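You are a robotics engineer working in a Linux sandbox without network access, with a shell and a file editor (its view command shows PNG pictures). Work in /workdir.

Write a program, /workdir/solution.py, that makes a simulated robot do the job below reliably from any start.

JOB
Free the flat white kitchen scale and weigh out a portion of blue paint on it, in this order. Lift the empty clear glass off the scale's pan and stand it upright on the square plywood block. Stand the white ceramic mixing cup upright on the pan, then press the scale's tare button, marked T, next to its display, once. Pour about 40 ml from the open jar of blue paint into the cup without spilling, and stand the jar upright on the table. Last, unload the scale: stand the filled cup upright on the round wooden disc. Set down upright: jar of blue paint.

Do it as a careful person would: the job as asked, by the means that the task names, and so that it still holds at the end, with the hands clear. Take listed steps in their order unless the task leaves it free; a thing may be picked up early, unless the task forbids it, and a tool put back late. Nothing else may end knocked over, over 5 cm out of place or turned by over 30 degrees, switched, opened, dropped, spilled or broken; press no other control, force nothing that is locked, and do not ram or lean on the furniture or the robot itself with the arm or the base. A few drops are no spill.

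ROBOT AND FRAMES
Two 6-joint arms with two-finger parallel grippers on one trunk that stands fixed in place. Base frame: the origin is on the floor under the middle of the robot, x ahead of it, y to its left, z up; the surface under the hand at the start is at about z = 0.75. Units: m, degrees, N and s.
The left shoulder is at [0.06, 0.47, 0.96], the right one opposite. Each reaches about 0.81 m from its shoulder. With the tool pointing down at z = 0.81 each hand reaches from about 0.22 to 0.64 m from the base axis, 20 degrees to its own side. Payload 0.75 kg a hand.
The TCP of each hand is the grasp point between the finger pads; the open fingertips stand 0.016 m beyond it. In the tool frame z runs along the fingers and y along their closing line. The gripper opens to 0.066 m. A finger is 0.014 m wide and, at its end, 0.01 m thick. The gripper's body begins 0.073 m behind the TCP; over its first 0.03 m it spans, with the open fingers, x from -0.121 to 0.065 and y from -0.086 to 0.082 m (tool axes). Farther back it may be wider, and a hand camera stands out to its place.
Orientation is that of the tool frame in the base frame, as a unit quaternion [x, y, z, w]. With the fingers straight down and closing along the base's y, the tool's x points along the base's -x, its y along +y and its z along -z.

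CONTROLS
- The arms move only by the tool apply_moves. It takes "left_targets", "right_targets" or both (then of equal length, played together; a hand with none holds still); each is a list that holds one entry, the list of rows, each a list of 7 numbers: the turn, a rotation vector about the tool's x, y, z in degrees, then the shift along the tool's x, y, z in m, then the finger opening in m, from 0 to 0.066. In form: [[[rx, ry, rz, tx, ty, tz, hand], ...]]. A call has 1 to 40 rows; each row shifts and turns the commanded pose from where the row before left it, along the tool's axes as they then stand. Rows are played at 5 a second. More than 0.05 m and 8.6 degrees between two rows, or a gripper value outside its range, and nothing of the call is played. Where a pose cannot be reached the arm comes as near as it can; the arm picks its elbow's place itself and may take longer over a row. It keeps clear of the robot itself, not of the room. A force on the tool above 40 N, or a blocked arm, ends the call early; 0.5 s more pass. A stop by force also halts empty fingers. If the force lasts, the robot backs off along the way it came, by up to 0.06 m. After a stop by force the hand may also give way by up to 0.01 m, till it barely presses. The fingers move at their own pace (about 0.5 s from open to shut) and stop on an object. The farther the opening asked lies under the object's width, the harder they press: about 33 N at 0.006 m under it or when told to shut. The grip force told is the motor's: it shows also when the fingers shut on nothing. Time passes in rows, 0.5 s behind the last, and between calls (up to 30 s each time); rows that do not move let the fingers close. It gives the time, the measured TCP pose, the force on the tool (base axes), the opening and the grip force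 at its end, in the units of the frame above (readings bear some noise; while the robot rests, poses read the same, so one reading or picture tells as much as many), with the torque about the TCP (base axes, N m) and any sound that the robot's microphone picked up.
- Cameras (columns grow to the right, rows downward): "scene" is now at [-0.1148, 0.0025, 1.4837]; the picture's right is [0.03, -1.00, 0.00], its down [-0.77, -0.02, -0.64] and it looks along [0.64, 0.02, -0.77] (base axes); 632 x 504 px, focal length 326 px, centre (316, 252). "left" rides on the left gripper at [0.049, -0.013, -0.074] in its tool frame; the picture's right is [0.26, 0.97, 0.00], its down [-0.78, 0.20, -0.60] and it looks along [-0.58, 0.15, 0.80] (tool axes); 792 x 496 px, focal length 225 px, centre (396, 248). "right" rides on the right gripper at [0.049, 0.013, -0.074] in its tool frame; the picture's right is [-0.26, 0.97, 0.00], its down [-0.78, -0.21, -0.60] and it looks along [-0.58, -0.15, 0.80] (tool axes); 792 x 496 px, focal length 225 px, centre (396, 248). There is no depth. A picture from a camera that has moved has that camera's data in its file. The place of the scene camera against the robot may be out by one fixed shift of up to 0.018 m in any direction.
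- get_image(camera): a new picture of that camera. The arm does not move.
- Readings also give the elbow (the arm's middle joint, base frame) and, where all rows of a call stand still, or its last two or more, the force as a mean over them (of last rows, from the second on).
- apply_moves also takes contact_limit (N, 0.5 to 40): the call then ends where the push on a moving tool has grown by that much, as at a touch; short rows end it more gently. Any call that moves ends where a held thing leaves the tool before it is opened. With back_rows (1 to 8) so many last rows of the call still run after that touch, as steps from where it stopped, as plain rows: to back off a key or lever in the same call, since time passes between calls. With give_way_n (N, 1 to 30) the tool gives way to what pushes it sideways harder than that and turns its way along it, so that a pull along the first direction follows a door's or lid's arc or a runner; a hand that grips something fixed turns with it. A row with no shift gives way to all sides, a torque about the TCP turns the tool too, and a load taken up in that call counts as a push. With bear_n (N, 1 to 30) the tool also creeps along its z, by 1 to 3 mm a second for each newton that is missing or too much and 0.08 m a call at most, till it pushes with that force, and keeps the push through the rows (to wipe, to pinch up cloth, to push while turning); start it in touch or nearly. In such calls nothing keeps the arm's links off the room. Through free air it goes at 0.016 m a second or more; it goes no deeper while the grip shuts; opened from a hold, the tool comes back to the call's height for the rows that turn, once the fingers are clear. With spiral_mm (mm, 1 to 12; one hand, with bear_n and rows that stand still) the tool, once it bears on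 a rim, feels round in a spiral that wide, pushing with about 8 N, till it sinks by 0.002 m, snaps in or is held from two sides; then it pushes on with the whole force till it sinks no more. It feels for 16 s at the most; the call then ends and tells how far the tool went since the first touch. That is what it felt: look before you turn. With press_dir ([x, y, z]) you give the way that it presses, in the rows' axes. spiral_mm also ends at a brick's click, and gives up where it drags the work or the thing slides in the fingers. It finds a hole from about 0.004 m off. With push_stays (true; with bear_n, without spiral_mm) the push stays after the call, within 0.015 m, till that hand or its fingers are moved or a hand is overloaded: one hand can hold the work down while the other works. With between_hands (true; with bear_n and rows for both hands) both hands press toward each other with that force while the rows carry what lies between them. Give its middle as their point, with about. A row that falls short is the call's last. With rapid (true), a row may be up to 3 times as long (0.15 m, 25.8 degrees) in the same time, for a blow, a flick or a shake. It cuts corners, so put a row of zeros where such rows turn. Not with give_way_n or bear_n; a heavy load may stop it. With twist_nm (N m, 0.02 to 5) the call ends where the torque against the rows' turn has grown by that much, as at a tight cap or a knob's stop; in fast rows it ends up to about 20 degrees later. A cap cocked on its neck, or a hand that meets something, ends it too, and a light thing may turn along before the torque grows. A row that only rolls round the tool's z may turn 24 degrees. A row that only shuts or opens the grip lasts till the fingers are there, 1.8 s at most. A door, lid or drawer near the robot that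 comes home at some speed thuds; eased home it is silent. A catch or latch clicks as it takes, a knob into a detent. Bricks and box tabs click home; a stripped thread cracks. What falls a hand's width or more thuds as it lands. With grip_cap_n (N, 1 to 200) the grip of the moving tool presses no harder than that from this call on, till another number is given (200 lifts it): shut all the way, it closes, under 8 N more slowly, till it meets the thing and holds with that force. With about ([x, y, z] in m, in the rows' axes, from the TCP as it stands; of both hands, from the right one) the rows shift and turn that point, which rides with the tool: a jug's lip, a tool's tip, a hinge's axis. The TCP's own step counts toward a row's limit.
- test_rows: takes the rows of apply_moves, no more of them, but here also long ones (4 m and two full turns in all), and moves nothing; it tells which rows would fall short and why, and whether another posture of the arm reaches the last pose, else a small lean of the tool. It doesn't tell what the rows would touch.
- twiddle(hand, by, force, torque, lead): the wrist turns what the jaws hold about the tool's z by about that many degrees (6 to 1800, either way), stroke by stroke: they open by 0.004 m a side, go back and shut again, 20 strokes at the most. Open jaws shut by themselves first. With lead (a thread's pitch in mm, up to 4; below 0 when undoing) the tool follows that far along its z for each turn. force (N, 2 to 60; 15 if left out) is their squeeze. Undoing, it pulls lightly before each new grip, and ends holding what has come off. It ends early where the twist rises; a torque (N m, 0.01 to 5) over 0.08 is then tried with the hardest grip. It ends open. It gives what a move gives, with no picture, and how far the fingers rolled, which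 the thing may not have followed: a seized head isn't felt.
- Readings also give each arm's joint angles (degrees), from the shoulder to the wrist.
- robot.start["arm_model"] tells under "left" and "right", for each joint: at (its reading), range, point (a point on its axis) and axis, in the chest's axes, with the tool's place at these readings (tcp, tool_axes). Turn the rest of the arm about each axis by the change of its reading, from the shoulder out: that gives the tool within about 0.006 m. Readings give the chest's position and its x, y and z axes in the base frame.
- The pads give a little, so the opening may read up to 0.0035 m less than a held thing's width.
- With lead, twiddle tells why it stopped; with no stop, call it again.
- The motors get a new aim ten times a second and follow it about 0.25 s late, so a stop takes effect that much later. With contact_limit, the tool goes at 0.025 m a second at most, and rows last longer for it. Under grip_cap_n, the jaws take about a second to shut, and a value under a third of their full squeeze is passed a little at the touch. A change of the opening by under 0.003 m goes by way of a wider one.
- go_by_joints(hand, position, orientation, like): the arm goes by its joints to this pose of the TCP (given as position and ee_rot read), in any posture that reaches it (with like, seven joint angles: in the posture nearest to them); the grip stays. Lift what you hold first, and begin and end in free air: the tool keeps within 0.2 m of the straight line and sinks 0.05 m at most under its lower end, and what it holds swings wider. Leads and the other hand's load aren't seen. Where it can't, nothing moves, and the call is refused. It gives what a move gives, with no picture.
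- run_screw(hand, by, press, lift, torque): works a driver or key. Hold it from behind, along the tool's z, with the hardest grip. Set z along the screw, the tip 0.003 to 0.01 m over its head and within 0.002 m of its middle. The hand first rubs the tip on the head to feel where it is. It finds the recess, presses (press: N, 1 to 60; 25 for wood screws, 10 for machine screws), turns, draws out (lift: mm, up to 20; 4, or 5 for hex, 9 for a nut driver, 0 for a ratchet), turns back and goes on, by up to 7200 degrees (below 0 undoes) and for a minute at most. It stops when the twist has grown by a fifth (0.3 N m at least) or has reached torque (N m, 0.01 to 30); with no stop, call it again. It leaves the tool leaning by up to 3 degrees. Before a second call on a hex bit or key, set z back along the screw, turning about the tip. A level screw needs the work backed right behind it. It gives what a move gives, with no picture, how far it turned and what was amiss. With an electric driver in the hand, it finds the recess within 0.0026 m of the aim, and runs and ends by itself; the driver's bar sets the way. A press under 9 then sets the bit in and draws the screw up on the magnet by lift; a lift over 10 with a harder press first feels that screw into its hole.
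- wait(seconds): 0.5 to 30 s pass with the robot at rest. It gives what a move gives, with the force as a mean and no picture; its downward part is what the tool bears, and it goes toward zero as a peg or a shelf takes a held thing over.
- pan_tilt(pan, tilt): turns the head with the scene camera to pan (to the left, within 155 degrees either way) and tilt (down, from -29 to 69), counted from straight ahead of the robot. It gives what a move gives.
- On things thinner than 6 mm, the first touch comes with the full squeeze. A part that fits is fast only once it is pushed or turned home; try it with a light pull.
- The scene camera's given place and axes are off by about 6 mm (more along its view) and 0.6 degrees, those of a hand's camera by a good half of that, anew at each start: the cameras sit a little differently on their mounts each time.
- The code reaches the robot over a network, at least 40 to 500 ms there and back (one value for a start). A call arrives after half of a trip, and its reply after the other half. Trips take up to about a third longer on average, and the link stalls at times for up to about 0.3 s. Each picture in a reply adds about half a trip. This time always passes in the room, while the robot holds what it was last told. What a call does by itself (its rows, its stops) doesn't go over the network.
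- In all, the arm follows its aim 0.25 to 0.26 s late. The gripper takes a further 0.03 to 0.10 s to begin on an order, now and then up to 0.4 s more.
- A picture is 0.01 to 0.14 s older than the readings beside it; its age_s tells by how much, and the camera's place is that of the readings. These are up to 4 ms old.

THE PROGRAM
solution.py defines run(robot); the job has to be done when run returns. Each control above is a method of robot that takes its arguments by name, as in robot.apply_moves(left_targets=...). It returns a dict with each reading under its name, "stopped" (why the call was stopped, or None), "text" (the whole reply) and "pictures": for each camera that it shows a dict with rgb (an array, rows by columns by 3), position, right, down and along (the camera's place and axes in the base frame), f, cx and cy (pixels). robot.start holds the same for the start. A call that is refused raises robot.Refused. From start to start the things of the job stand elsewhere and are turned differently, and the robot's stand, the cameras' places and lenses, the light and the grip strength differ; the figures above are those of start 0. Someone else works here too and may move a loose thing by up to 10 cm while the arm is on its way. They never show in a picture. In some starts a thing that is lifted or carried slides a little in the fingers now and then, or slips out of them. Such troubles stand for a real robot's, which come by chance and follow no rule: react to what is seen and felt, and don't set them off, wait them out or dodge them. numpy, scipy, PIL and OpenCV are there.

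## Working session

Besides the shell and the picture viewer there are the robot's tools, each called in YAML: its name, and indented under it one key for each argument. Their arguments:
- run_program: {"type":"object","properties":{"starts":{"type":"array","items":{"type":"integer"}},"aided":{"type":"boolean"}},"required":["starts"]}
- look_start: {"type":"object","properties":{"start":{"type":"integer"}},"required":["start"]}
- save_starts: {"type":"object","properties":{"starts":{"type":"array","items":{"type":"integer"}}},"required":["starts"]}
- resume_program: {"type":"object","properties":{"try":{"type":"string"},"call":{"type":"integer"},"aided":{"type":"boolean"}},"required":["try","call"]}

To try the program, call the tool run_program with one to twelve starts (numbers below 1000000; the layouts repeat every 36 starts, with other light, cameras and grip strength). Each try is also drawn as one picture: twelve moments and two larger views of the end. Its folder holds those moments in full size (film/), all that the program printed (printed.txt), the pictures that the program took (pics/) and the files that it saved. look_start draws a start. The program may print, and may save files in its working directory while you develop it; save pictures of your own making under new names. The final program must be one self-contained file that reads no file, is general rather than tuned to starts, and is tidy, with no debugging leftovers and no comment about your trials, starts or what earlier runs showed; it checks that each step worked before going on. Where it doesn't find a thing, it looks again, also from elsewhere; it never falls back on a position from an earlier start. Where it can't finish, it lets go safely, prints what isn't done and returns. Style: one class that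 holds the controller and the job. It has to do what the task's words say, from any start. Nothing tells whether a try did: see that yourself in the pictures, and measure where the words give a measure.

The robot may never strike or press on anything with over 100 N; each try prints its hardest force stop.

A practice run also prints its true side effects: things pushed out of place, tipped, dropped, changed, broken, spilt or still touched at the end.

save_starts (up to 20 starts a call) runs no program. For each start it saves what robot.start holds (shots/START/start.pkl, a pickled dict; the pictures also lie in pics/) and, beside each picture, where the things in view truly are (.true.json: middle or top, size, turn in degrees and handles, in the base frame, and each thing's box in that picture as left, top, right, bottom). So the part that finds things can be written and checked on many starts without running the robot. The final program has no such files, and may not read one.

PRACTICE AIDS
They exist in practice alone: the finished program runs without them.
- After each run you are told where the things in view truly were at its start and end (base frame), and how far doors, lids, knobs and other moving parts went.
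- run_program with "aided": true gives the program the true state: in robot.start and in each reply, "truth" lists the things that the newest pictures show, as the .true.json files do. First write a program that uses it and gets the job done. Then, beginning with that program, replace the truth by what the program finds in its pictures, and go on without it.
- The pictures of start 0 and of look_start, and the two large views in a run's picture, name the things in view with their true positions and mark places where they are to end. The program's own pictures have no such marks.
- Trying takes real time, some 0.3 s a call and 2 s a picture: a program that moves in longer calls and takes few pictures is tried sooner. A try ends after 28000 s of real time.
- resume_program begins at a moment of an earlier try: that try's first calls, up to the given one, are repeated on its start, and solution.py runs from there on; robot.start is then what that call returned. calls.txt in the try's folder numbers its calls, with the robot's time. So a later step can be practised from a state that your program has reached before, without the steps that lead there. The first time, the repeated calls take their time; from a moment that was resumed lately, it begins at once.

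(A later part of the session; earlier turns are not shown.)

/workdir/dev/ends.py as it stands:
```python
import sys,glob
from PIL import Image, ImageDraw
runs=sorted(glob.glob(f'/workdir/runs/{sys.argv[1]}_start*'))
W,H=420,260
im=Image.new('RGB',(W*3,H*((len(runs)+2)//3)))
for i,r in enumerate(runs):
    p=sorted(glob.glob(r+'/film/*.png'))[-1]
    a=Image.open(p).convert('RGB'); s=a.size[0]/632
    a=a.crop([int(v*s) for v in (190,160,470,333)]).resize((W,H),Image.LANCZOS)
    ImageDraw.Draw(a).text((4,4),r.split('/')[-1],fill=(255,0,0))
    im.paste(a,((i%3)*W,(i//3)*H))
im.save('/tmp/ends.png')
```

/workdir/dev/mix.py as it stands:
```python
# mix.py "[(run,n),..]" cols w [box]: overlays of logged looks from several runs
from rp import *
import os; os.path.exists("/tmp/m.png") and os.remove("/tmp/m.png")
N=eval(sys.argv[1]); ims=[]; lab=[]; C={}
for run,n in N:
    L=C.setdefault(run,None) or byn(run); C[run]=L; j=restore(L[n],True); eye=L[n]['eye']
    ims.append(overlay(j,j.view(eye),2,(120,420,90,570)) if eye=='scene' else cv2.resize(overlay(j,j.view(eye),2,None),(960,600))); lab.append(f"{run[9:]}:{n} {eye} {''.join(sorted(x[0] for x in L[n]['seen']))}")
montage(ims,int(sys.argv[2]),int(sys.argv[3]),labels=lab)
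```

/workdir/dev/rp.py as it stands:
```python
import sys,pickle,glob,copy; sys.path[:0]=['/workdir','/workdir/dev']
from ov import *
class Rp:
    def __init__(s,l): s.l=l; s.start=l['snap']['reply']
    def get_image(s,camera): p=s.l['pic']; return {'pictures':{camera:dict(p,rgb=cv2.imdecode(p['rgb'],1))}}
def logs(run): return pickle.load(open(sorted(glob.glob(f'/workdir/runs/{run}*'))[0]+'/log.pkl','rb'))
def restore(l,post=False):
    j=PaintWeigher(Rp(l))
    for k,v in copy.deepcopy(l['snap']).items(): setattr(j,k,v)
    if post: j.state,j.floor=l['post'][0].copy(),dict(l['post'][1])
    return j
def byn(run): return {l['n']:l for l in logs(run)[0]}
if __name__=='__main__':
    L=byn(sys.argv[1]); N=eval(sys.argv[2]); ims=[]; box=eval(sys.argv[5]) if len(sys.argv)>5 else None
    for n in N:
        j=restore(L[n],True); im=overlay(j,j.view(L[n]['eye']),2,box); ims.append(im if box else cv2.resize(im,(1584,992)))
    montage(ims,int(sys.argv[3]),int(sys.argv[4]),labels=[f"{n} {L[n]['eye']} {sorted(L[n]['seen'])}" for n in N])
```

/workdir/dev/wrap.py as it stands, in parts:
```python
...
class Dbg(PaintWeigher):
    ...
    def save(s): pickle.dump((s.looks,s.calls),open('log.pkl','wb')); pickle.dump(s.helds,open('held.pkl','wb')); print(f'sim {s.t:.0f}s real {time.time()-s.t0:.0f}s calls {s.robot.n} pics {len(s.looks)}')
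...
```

View /tmp/ends.png

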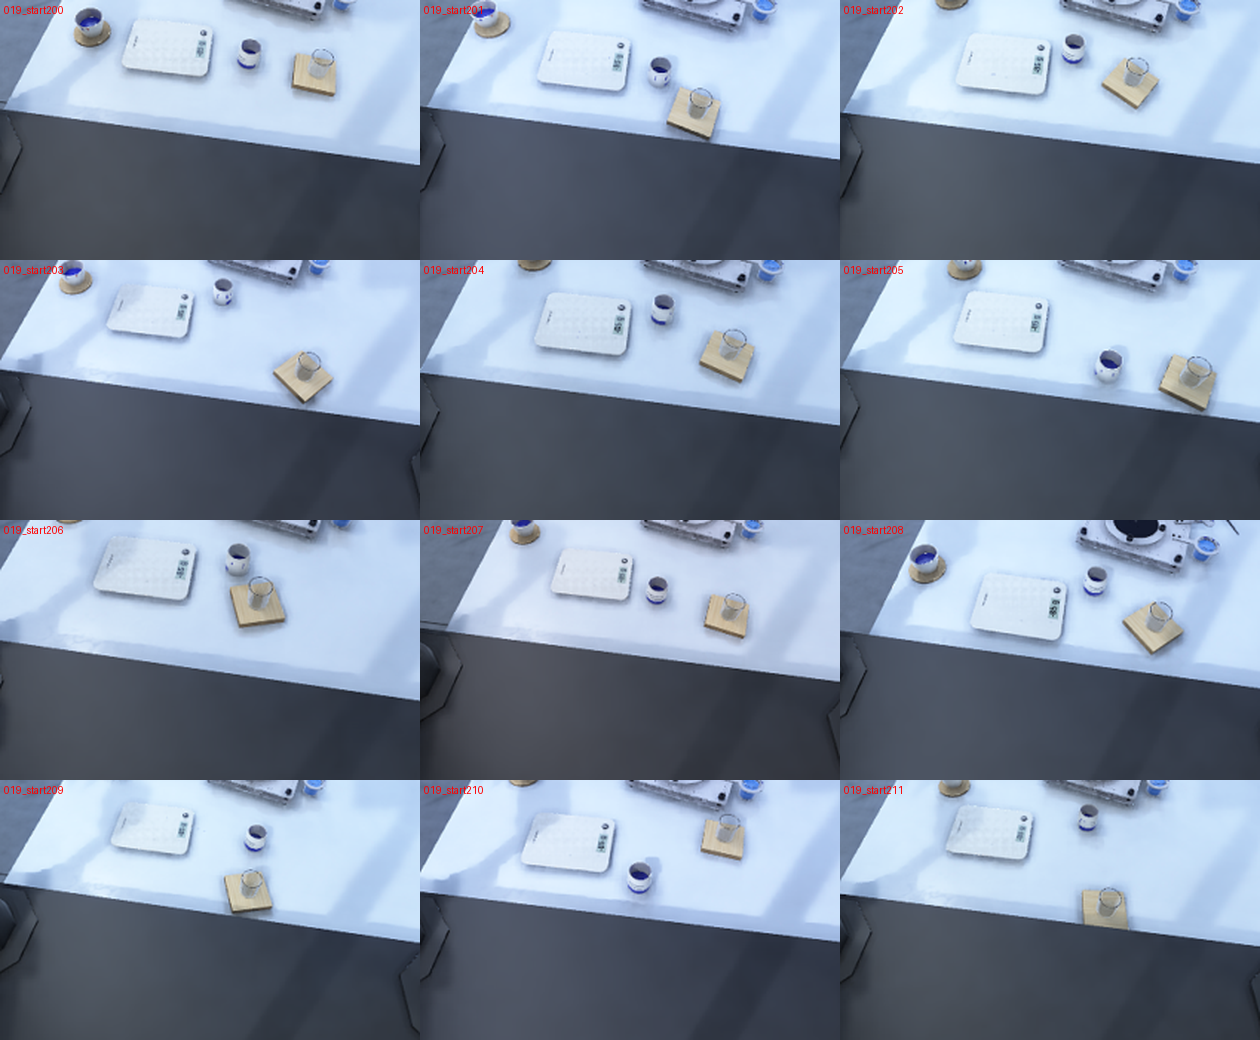

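```bash
cd /workdir; sed -i 's/(190,160,470,333)/(190,130,470,303)/' dev/ends.py; python3 dev/ends.py 019; OMP_NUM_THREADS=1 python3 dev/mix.py "[('019_start207',n) for n in (137,142,144,149,151,153,161,163,165)]" 3 420
```

```text
Traceback (most recent call last):
  File "/workdir/dev/mix.py", line 6, in <module>
    L=C.setdefault(run,None) or byn(run); C[run]=L; j=restore(L[n],True); eye=L[n]['eye']
                                ~~~^^^^^
  File "/workdir/dev/rp.py", line 12, in byn
    def byn(run): return {l['n']:l for l in logs(run)[0]}
                                            ~~~~^^^^^
  File "/workdir/dev/rp.py", line 6, in logs
    def logs(run): return pickle.load(open(sorted(glob.glob(f'/workdir/runs/{run}*'))[0]+'/log.pkl','rb'))
                                      ~~~~^^^^^^^^^^^^^^^^^^^^^^^^^^^^^^^^^^^^^^^^^^^^^^^^^^^^^^^^^^^^^^^
FileNotFoundError: [Errno 2] No such file or directory: '/workdir/runs/019_start207/log.pkl'
```

View /tmp/ends.png

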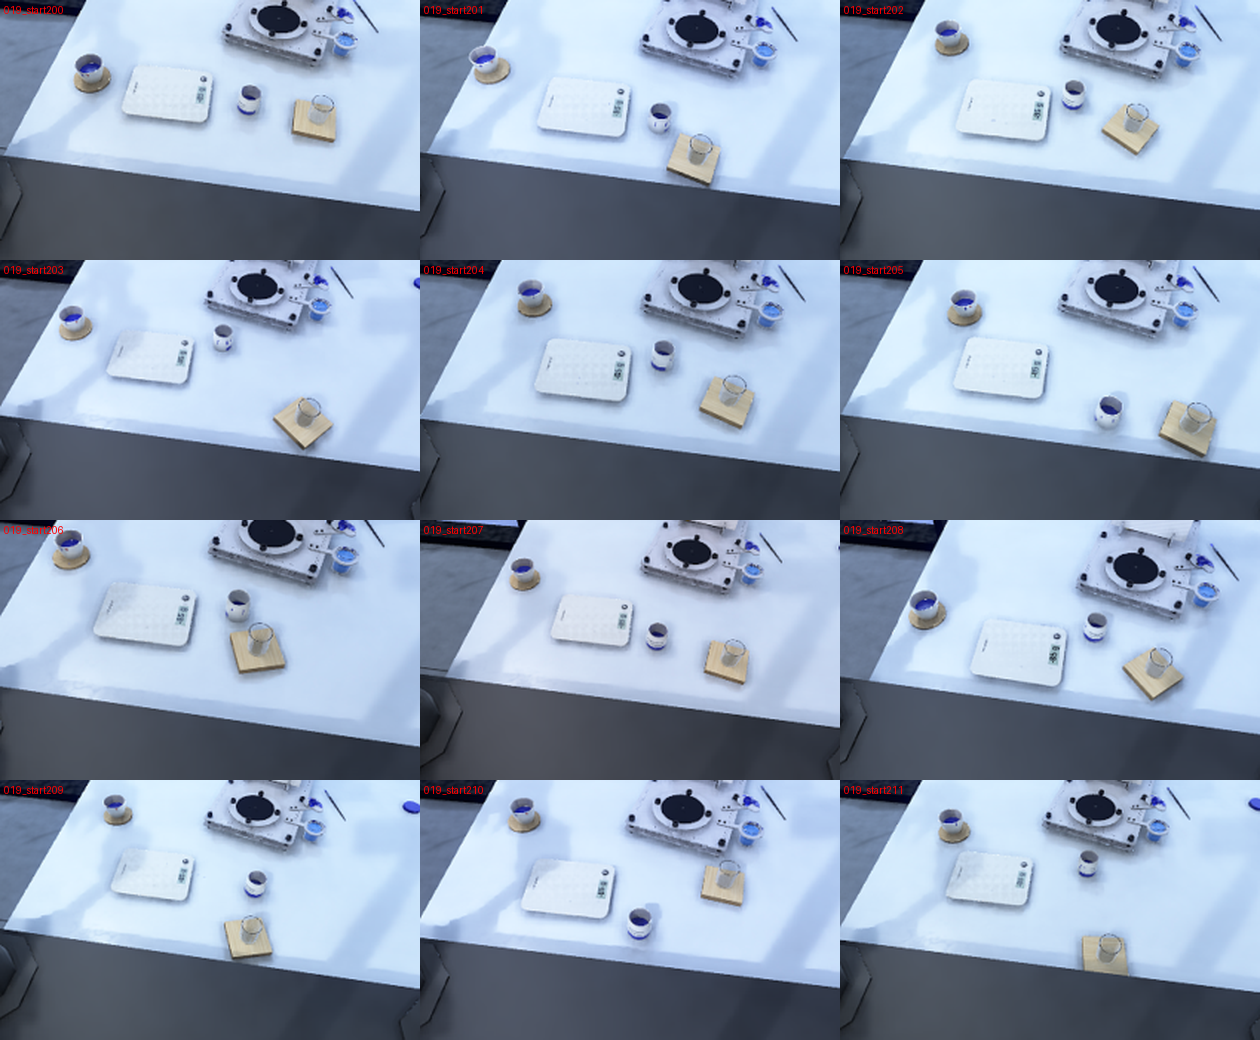

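View /tmp/m.png

```text
The path /tmp/m.png does not exist. Please provide a valid path.
```

```bash
cd /workdir; cat > dev/pm.py <<'EOF'
import sys,glob
from PIL import Image, ImageDraw
run,a,b=sys.argv[1],int(sys.argv[2]),int(sys.argv[3]); cols=int(sys.argv[4]) if len(sys.argv)>4 else 3
ps=[p for p in sorted(glob.glob(f'/workdir/runs/{run}/pics/*.png')) if a<=int(p.split('/')[-1][:3])<=b]
W=1260//cols; H=int(W*496/792)
im=Image.new('RGB',(W*cols,H*((len(ps)+cols-1)//cols)))
for i,p in enumerate(ps):
    x=Image.open(p).convert('RGB')
    if 'scene' in p: x=x.crop((120,110,520,360))
    x=x.resize((W,H),Image.LANCZOS)
    ImageDraw.Draw(x).text((4,4),p.split('/')[-1],fill=(255,0,0))
    im.paste(x,((i%cols)*W,(i//cols)*H))
im.save('/tmp/m.png')
EOF
python3 dev/pm.py 019_start207 135 168
```

```text
(no output)
```

View /tmp/m.png

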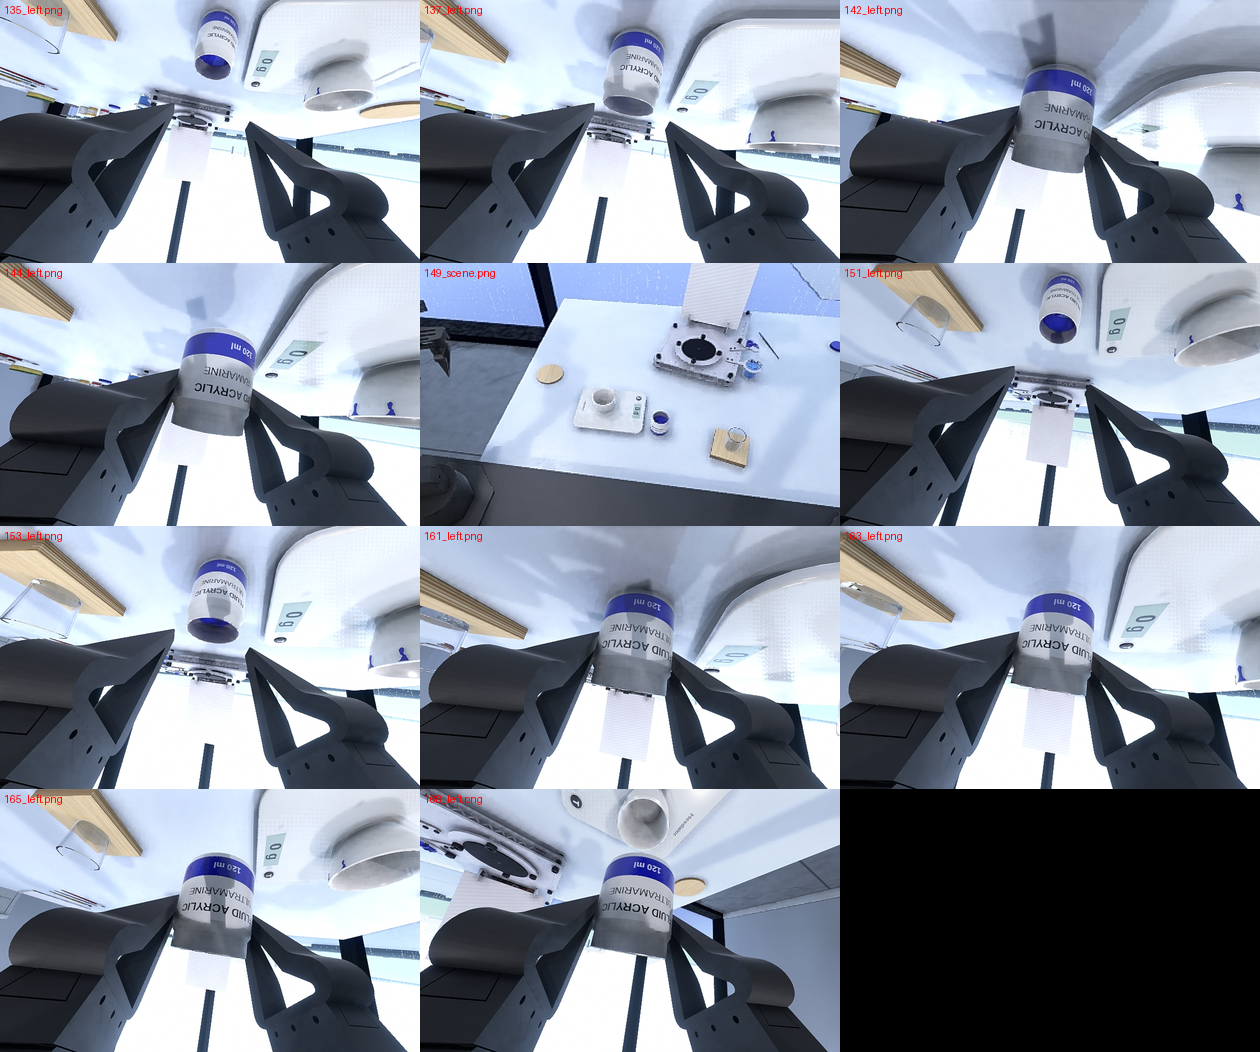

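run_program:
  starts: [212,213,214,215,216,217,218,219,220,221,222,223]

```text
start 212: the program ran to its end; ended at 387 s after 217 calls; force stops 0; side effects: none; picture: runs/020_start212/film.png
truly, at the start (base frame, m): spare rinse glass middle [0.45, 0.218, 0.797], turned -90.0 degrees; plywood block middle [0.292, -0.106, 0.759], turned -54.0 degrees; mixing cup middle [0.401, 0.409, 0.776], turned -138.0 degrees; kitchen scale pan top [0.45, 0.218, 0.768], turned 0.0 degrees; jar of blue paint middle [0.495, -0.019, 0.781], turned 101.0 degrees; white table top [0.669, -0.362, 0.75], turned -90.0 degrees; wooden disc middle [0.697, 0.292, 0.754], turned -106.0 degrees; kitchen scale middle [0.45, 0.2, 0.759], turned 0.0 degrees
truly, at the end (base frame, m): spare rinse glass middle [0.295, -0.106, 0.797], turned -137.0 degrees; plywood block middle [0.292, -0.107, 0.759], turned -54.0 degrees; mixing cup middle [0.714, 0.295, 0.785], turned -102.0 degrees; kitchen scale pan top [0.45, 0.218, 0.768], turned 0.0 degrees; jar of blue paint middle [0.501, -0.017, 0.781], turned 104.0 degrees; white table top [0.669, -0.362, 0.75], turned -90.0 degrees; wooden disc middle [0.7, 0.291, 0.754], turned -106.0 degrees
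truly, parts that move: black turntable turns from 0 (shut) to 360 (open) degrees: -0 at the start, -0 to -0 on the way, -0 at the end; kitchen scale tare button slides from 0 (shut) to 2 (open) mm: -0 at the start, -0 to 2 on the way, -0 at the end
Done, with 54 g of paint in the cup.

start 213: the program ran to its end; ended at 396 s after 226 calls; force stops 0; side effects: none; picture: runs/020_start213/film.png
truly, at the start (base frame, m): spare rinse glass middle [0.45, 0.118, 0.797], turned -90.0 degrees; plywood block middle [0.273, -0.157, 0.759], turned 19.0 degrees; mixing cup middle [0.352, 0.334, 0.776], turned -10.0 degrees; kitchen scale pan top [0.45, 0.118, 0.768], turned 0.0 degrees; jar of blue paint middle [0.491, -0.12, 0.781], turned 96.0 degrees; white table top [0.669, -0.462, 0.75], turned -90.0 degrees; wooden disc middle [0.608, 0.301, 0.754], turned 17.0 degrees; kitchen scale middle [0.45, 0.1, 0.759], turned 0.0 degrees
truly, at the end (base frame, m): spare rinse glass middle [0.275, -0.158, 0.797], turned -108.0 degrees; plywood block middle [0.273, -0.157, 0.759], turned 19.0 degrees; mixing cup middle [0.611, 0.297, 0.785], turned 8.0 degrees; kitchen scale pan top [0.45, 0.118, 0.768], turned 0.0 degrees; jar of blue paint middle [0.368, -0.071, 0.781], turned 111.0 degrees; white table top [0.669, -0.462, 0.75], turned -90.0 degrees; wooden disc middle [0.609, 0.301, 0.754], turned 16.0 degrees
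truly, parts that move: black turntable turns from 0 (shut) to 360 (open) degrees: -0 at the start, -0 to -0 on the way, -0 at the end; kitchen scale tare button slides from 0 (shut) to 2 (open) mm: -0 at the start, -0 to 2 on the way, -0 at the end
Done, with 51 g of paint in the cup.

start 214: the program ran to its end; ended at 346 s after 210 calls; force stops 0; side effects: none; picture: runs/020_start214/film.png
truly, at the start (base frame, m): spare rinse glass middle [0.4, 0.168, 0.797], turned -90.0 degrees; plywood block middle [0.391, -0.201, 0.759], turned 11.0 degrees; mixing cup middle [0.355, 0.363, 0.776], turned 50.0 degrees; kitchen scale pan top [0.4, 0.168, 0.768], turned 0.0 degrees; kitchen scale tare button middle [0.455, 0.064, 0.769], slid to -0.0 (shut 0.0, open 0.002); jar of blue paint middle [0.453, -0.078, 0.781], turned -29.0 degrees; white table top [0.619, -0.412, 0.75], turned -90.0 degrees; wooden disc middle [0.609, 0.369, 0.754], turned 87.0 degrees; kitchen scale middle [0.4, 0.15, 0.759], turned 0.0 degrees; black turntable middle [0.686, -0.132, 0.813], turned to -0.0 degrees (shut 0.0, open 360.0)
truly, at the end (base frame, m): spare rinse glass middle [0.393, -0.203, 0.797], turned -116.0 degrees; plywood block middle [0.392, -0.2, 0.759], turned 11.0 degrees; mixing cup middle [0.614, 0.367, 0.785], turned 59.0 degrees; kitchen scale pan top [0.4, 0.168, 0.768], turned 0.0 degrees; jar of blue paint middle [0.453, -0.079, 0.781], turned -28.0 degrees; white table top [0.619, -0.412, 0.75], turned -90.0 degrees; wooden disc middle [0.611, 0.369, 0.754], turned 86.0 degrees
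truly, parts that move: kitchen scale tare button slides from 0 (shut) to 2 (open) mm: -0 at the start, -0 to 2 on the way, -0 at the end; black turntable turns from 0 (shut) to 360 (open) degrees: -0 at the start, -0 to -0 on the way, -0 at the end
Done, with 52 g of paint in the cup.

start 215: the program ran to its end; ended at 303 s after 182 calls; force stops 0; side effects: none; picture: runs/020_start215/film.png
truly, at the start (base frame, m): spare rinse glass middle [0.45, 0.218, 0.797], turned -90.0 degrees; plywood block middle [0.366, -0.103, 0.759], turned 101.0 degrees; mixing cup middle [0.271, 0.393, 0.776], turned -127.0 degrees; kitchen scale pan top [0.45, 0.218, 0.768], turned 0.0 degrees; kitchen scale tare button middle [0.505, 0.114, 0.769], slid to -0.0 (shut 0.0, open 0.002); jar of blue paint middle [0.524, 0.006, 0.781], turned -63.0 degrees; white table top [0.669, -0.362, 0.75], turned -90.0 degrees; wooden disc middle [0.705, 0.396, 0.754], turned -9.0 degrees; kitchen scale middle [0.45, 0.2, 0.759], turned 0.0 degrees
truly, at the end (base frame, m): spare rinse glass middle [0.369, -0.104, 0.797], turned -168.0 degrees; plywood block middle [0.367, -0.104, 0.759], turned 101.0 degrees; mixing cup middle [0.71, 0.399, 0.785], turned -104.0 degrees; kitchen scale pan top [0.45, 0.218, 0.768], turned 0.0 degrees; jar of blue paint middle [0.526, 0.008, 0.781], turned -65.0 degrees; white table top [0.669, -0.362, 0.75], turned -90.0 degrees; wooden disc middle [0.707, 0.395, 0.754], turned -8.0 degrees
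truly, parts that move: kitchen scale tare button slides from 0 (shut) to 2 (open) mm: -0 at the start, -0 to 2 on the way, -0 at the end; black turntable turns from 0 (shut) to 360 (open) degrees: -0 at the start, -0 to -0 on the way, -0 at the end
Done, with 53 g of paint in the cup.

start 216: the program ran to its end; ended at 379 s after 195 calls; force stops 0; side effects: none; picture: runs/020_start216/film.png
truly, at the start (base frame, m): spare rinse glass middle [0.45, 0.118, 0.797], turned -90.0 degrees; plywood block middle [0.265, -0.182, 0.759], turned 139.0 degrees; mixing cup middle [0.434, 0.35, 0.776], turned 161.0 degrees; kitchen scale pan top [0.45, 0.118, 0.768], turned 0.0 degrees; kitchen scale tare button middle [0.505, 0.014, 0.769], slid to -0.0 (shut 0.0, open 0.002); jar of blue paint middle [0.471, -0.114, 0.781], turned 171.0 degrees; white table top [0.669, -0.462, 0.75], turned -90.0 degrees; wooden disc middle [0.627, 0.179, 0.754], turned 122.0 degrees; kitchen scale middle [0.45, 0.1, 0.759], turned 0.0 degrees; black turntable middle [0.736, -0.182, 0.813], turned to -0.0 degrees (shut 0.0, open 360.0)
truly, at the end (base frame, m): spare rinse glass middle [0.265, -0.183, 0.797], turned -20.0 degrees; plywood block middle [0.266, -0.181, 0.759], turned 139.0 degrees; mixing cup middle [0.632, 0.173, 0.785], turned 134.0 degrees; kitchen scale pan top [0.45, 0.118, 0.768], turned 0.0 degrees; kitchen scale tare button middle [0.505, 0.014, 0.769], slid to -0.0 (shut 0.0, open 0.002); jar of blue paint middle [0.468, -0.114, 0.781], turned 172.0 degrees; white table top [0.669, -0.462, 0.75], turned -90.0 degrees; wooden disc middle [0.631, 0.178, 0.754], turned 122.0 degrees
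truly, parts that move: kitchen scale tare button slides from 0 (shut) to 2 (open) mm: -0 at the start, -0 to 2 on the way, -0 at the end; black turntable turns from 0 (shut) to 360 (open) degrees: -0 at the start, -0 to -0 on the way, -0 at the end
Done, with 52 g of paint in the cup.

start 217: the program ran to its end; ended at 378 s after 219 calls; force stops 0; side effects: none; picture: runs/020_start217/film.png
truly, at the start (base frame, m): spare rinse glass middle [0.45, 0.218, 0.797], turned -90.0 degrees; plywood block middle [0.332, -0.144, 0.759], turned -93.0 degrees; mixing cup middle [0.406, 0.434, 0.776], turned 32.0 degrees; kitchen scale pan top [0.45, 0.218, 0.768], turned 0.0 degrees; jar of blue paint middle [0.484, 0.038, 0.781], turned 160.0 degrees; white table top [0.669, -0.362, 0.75], turned -90.0 degrees; wooden disc middle [0.629, 0.388, 0.754], turned 101.0 degrees; kitchen scale middle [0.45, 0.2, 0.759], turned 0.0 degrees; black turntable middle [0.736, -0.082, 0.813], turned to -0.0 degrees (shut 0.0, open 360.0)
truly, at the end (base frame, m): spare rinse glass middle [0.334, -0.147, 0.797], turned -159.0 degrees; plywood block middle [0.332, -0.145, 0.759], turned -93.0 degrees; mixing cup middle [0.633, 0.384, 0.785], turned 22.0 degrees; kitchen scale pan top [0.45, 0.218, 0.768], turned 0.0 degrees; jar of blue paint middle [0.491, 0.019, 0.781], turned 171.0 degrees; white table top [0.669, -0.362, 0.75], turned -90.0 degrees; wooden disc middle [0.631, 0.388, 0.754], turned 101.0 degrees
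truly, parts that move: black turntable turns from 0 (shut) to 360 (open) degrees: -0 at the start, -0 to -0 on the way, -0 at the end; kitchen scale tare button slides from 0 (shut) to 2 (open) mm: -0 at the start, -0 to 2 on the way, -0 at the end
The glass has slid in the fingers and is taken anew.
Done, with 52 g of paint in the cup.

start 218: the program ran to its end; ended at 320 s after 187 calls; force stops 0; side effects: none; picture: runs/020_start218/film.png
truly, at the start (base frame, m): spare rinse glass middle [0.45, 0.218, 0.797], turned -90.0 degrees; plywood block middle [0.378, -0.09, 0.759], turned 169.0 degrees; mixing cup middle [0.423, 0.381, 0.776], turned -57.0 degrees; kitchen scale pan top [0.45, 0.218, 0.768], turned 0.0 degrees; jar of blue paint middle [0.53, -0.018, 0.781], turned -167.0 degrees; white table top [0.669, -0.362, 0.75], turned -90.0 degrees; wooden disc middle [0.673, 0.308, 0.754], turned 75.0 degrees; kitchen scale middle [0.45, 0.2, 0.759], turned 0.0 degrees; black turntable middle [0.736, -0.082, 0.813], turned to -0.0 degrees (shut 0.0, open 360.0)
truly, at the end (base frame, m): spare rinse glass middle [0.383, -0.093, 0.797], turned -69.0 degrees; plywood block middle [0.378, -0.091, 0.759], turned 169.0 degrees; mixing cup middle [0.687, 0.311, 0.785], turned -34.0 degrees; kitchen scale pan top [0.45, 0.218, 0.768], turned 0.0 degrees; jar of blue paint middle [0.53, -0.021, 0.781], turned -166.0 degrees; white table top [0.669, -0.362, 0.75], turned -90.0 degrees; wooden disc middle [0.677, 0.307, 0.754], turned 76.0 degrees
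truly, parts that move: black turntable turns from 0 (shut) to 360 (open) degrees: -0 at the start, -0 to -0 on the way, -0 at the end; kitchen scale tare button slides from 0 (shut) to 2 (open) mm: -0 at the start, -0 to 2 on the way, -0 at the end
Done, with 53 g of paint in the cup.

start 219: the program ran to its end; ended at 347 s after 186 calls; force stops 0; side effects: none; picture: runs/020_start219/film.png
truly, at the start (base frame, m): spare rinse glass middle [0.45, 0.118, 0.797], turned -90.0 degrees; plywood block middle [0.441, -0.284, 0.759], turned -39.0 degrees; mixing cup middle [0.345, 0.337, 0.776], turned -70.0 degrees; kitchen scale pan top [0.45, 0.118, 0.768], turned 0.0 degrees; kitchen scale tare button middle [0.505, 0.014, 0.769], slid to -0.0 (shut 0.0, open 0.002); jar of blue paint middle [0.362, -0.105, 0.781], turned -92.0 degrees; white table top [0.669, -0.462, 0.75], turned -90.0 degrees; wooden disc middle [0.605, 0.235, 0.754], turned -88.0 degrees; kitchen scale middle [0.45, 0.1, 0.759], turned 0.0 degrees
truly, at the end (base frame, m): spare rinse glass middle [0.439, -0.285, 0.797], turned -170.0 degrees; plywood block middle [0.442, -0.283, 0.759], turned -39.0 degrees; mixing cup middle [0.611, 0.23, 0.785], turned -49.0 degrees; kitchen scale pan top [0.45, 0.118, 0.768], turned 0.0 degrees; jar of blue paint middle [0.365, -0.106, 0.781], turned -91.0 degrees; white table top [0.669, -0.462, 0.75], turned -90.0 degrees; wooden disc middle [0.607, 0.234, 0.754], turned -88.0 degrees
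truly, parts that move: kitchen scale tare button slides from 0 (shut) to 2 (open) mm: -0 at the start, -0 to 2 on the way, -0 at the end; black turntable turns from 0 (shut) to 360 (open) degrees: -0 at the start, -0 to -0 on the way, -0 at the end
Done, with 53 g of paint in the cup.

start 220: the program ran to its end; ended at 434 s after 242 calls; force stops 0; side effects: none; picture: runs/020_start220/film.png
truly, at the start (base frame, m): spare rinse glass middle [0.4, 0.218, 0.797], turned -90.0 degrees; plywood block middle [0.281, -0.226, 0.759], turned 66.0 degrees; mixing cup middle [0.361, 0.444, 0.776], turned 21.0 degrees; kitchen scale pan top [0.4, 0.218, 0.768], turned 0.0 degrees; kitchen scale tare button middle [0.455, 0.114, 0.769], slid to -0.0 (shut 0.0, open 0.002); jar of blue paint middle [0.431, -0.088, 0.781], turned 110.0 degrees; white table top [0.619, -0.362, 0.75], turned -90.0 degrees; wooden disc middle [0.575, 0.459, 0.754], turned 26.0 degrees; kitchen scale middle [0.4, 0.2, 0.759], turned 0.0 degrees; black turntable middle [0.686, -0.082, 0.813], turned to -0.0 degrees (shut 0.0, open 360.0); rinse glass middle [0.635, -0.274, 0.779], turned -105.0 degrees
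truly, at the end (base frame, m): spare rinse glass middle [0.281, -0.23, 0.797], turned -158.0 degrees; plywood block middle [0.281, -0.226, 0.759], turned 66.0 degrees; mixing cup middle [0.576, 0.462, 0.785], turned 34.0 degrees; kitchen scale pan top [0.4, 0.218, 0.768], turned 0.0 degrees; jar of blue paint middle [0.434, -0.086, 0.781], turned 114.0 degrees; white table top [0.619, -0.362, 0.75], turned -90.0 degrees; wooden disc middle [0.576, 0.459, 0.754], turned 26.0 degrees; kitchen scale middle [0.4, 0.2, 0.759], turned 0.0 degrees
truly, parts that move: kitchen scale tare button slides from 0 (shut) to 2 (open) mm: -0 at the start, -0 to 2 on the way, -0 at the end; black turntable turns from 0 (shut) to 360 (open) degrees: -0 at the start, -0 to -0 on the way, -0 at the end
The glass has slid in the fingers and is taken anew.
Done, with 52 g of paint in the cup.

start 221: the program ran to its end; ended at 365 s after 199 calls; force stops 0; side effects: none; picture: runs/020_start221/film.png
truly, at the start (base frame, m): spare rinse glass middle [0.4, 0.168, 0.797], turned -90.0 degrees; plywood block middle [0.28, -0.164, 0.759], turned -87.0 degrees; mixing cup middle [0.298, 0.346, 0.776], turned -154.0 degrees; kitchen scale pan top [0.4, 0.168, 0.768], turned 0.0 degrees; kitchen scale tare button middle [0.455, 0.064, 0.769], slid to -0.0 (shut 0.0, open 0.002); jar of blue paint middle [0.465, -0.102, 0.781], turned 17.0 degrees; white table top [0.619, -0.412, 0.75], turned -90.0 degrees; wooden disc middle [0.649, 0.353, 0.754], turned -30.0 degrees; kitchen scale middle [0.4, 0.15, 0.759], turned 0.0 degrees; black turntable middle [0.686, -0.132, 0.813], turned to -0.0 degrees (shut 0.0, open 360.0); rinse glass middle [0.635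, -0.324, 0.779], turned -105.0 degrees
truly, at the end (base frame, m): spare rinse glass middle [0.283, -0.164, 0.797], turned -47.0 degrees; plywood block middle [0.28, -0.163, 0.759], turned -87.0 degrees; mixing cup middle [0.651, 0.35, 0.785], turned -148.0 degrees; kitchen scale pan top [0.4, 0.168, 0.768], turned 0.0 degrees; jar of blue paint middle [0.466, -0.101, 0.781], turned 18.0 degrees; white table top [0.619, -0.412, 0.75], turned -90.0 degrees; wooden disc middle [0.651, 0.353, 0.754], turned -30.0 degrees
truly, parts that move: kitchen scale tare button slides from 0 (shut) to 2 (open) mm: -0 at the start, -0 to 2 on the way, -0 at the end; black turntable turns from 0 (shut) to 360 (open) degrees: -0 at the start, -0 to -0 on the way, -0 at the end
Done, with 54 g of paint in the cup.

start 222: the program ran to its end; ended at 395 s after 219 calls; force stops 0; side effects: none; picture: runs/020_start222/film.png
truly, at the start (base frame, m): spare rinse glass middle [0.45, 0.168, 0.797], turned -90.0 degrees; plywood block middle [0.48, -0.224, 0.759], turned 40.0 degrees; mixing cup middle [0.412, 0.401, 0.776], turned -4.0 degrees; kitchen scale pan top [0.45, 0.168, 0.768], turned 0.0 degrees; jar of blue paint middle [0.485, -0.036, 0.781], turned -81.0 degrees; white table top [0.669, -0.412, 0.75], turned -90.0 degrees; wooden disc middle [0.589, 0.361, 0.754], turned 15.0 degrees; kitchen scale middle [0.45, 0.15, 0.759], turned 0.0 degrees; black turntable middle [0.736, -0.132, 0.813], turned to -0.0 degrees (shut 0.0, open 360.0)
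truly, at the end (base frame, m): spare rinse glass middle [0.485, -0.223, 0.797], turned -141.0 degrees; plywood block middle [0.481, -0.223, 0.759], turned 40.0 degrees; mixing cup middle [0.597, 0.365, 0.785], turned -1.0 degrees; kitchen scale pan top [0.45, 0.168, 0.768], turned 0.0 degrees; jar of blue paint middle [0.489, -0.034, 0.781], turned -77.0 degrees; white table top [0.669, -0.412, 0.75], turned -90.0 degrees; wooden disc middle [0.591, 0.36, 0.754], turned 15.0 degrees
truly, parts that move: black turntable turns from 0 (shut) to 360 (open) degrees: -0 at the start, -0 to -0 on the way, -0 at the end; kitchen scale tare button slides from 0 (shut) to 2 (open) mm: -0 at the start, -0 to 2 on the way, -0 at the end
Done, with 53 g of paint in the cup.

start 223: the program ran to its end; ended at 315 s after 198 calls; force stops 0; side effects: none; picture: runs/020_start223/film.png
truly, at the start (base frame, m): spare rinse glass middle [0.4, 0.218, 0.797], turned -90.0 degrees; plywood block middle [0.289, -0.133, 0.759], turned -130.0 degrees; mixing cup middle [0.338, 0.405, 0.776], turned -67.0 degrees; kitchen scale pan top [0.4, 0.218, 0.768], turned 0.0 degrees; kitchen scale tare button middle [0.455, 0.114, 0.769], slid to -0.0 (shut 0.0, open 0.002); jar of blue paint middle [0.435, -0.079, 0.781], turned -36.0 degrees; white table top [0.619, -0.362, 0.75], turned -90.0 degrees; wooden disc middle [0.597, 0.36, 0.754], turned 68.0 degrees; kitchen scale middle [0.4, 0.2, 0.759], turned 0.0 degrees; black turntable middle [0.686, -0.082, 0.813], turned to -0.0 degrees (shut 0.0, open 360.0)
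truly, at the end (base frame, m): spare rinse glass middle [0.29, -0.135, 0.797], turned -171.0 degrees; plywood block middle [0.289, -0.133, 0.759], turned -129.0 degrees; mixing cup middle [0.602, 0.356, 0.785], turned -89.0 degrees; kitchen scale pan top [0.4, 0.218, 0.768], turned 0.0 degrees; jar of blue paint middle [0.438, -0.08, 0.781], turned -35.0 degrees; white table top [0.619, -0.362, 0.75], turned -90.0 degrees; wooden disc middle [0.598, 0.36, 0.754], turned 68.0 degrees; kitchen scale middle [0.4, 0.2, 0.759], turned 0.0 degrees
truly, parts that move: kitchen scale tare button slides from 0 (shut) to 2 (open) mm: -0 at the start, -0 to 2 on the way, -0 at the end; black turntable turns from 0 (shut) to 360 (open) degrees: -0 at the start, -0 to -0 on the way, -0 at the end
Done, with 54 g of paint in the cup.
```

```bash
cd /workdir; python3 dev/ends.py 020
```

```text
(no output)
```

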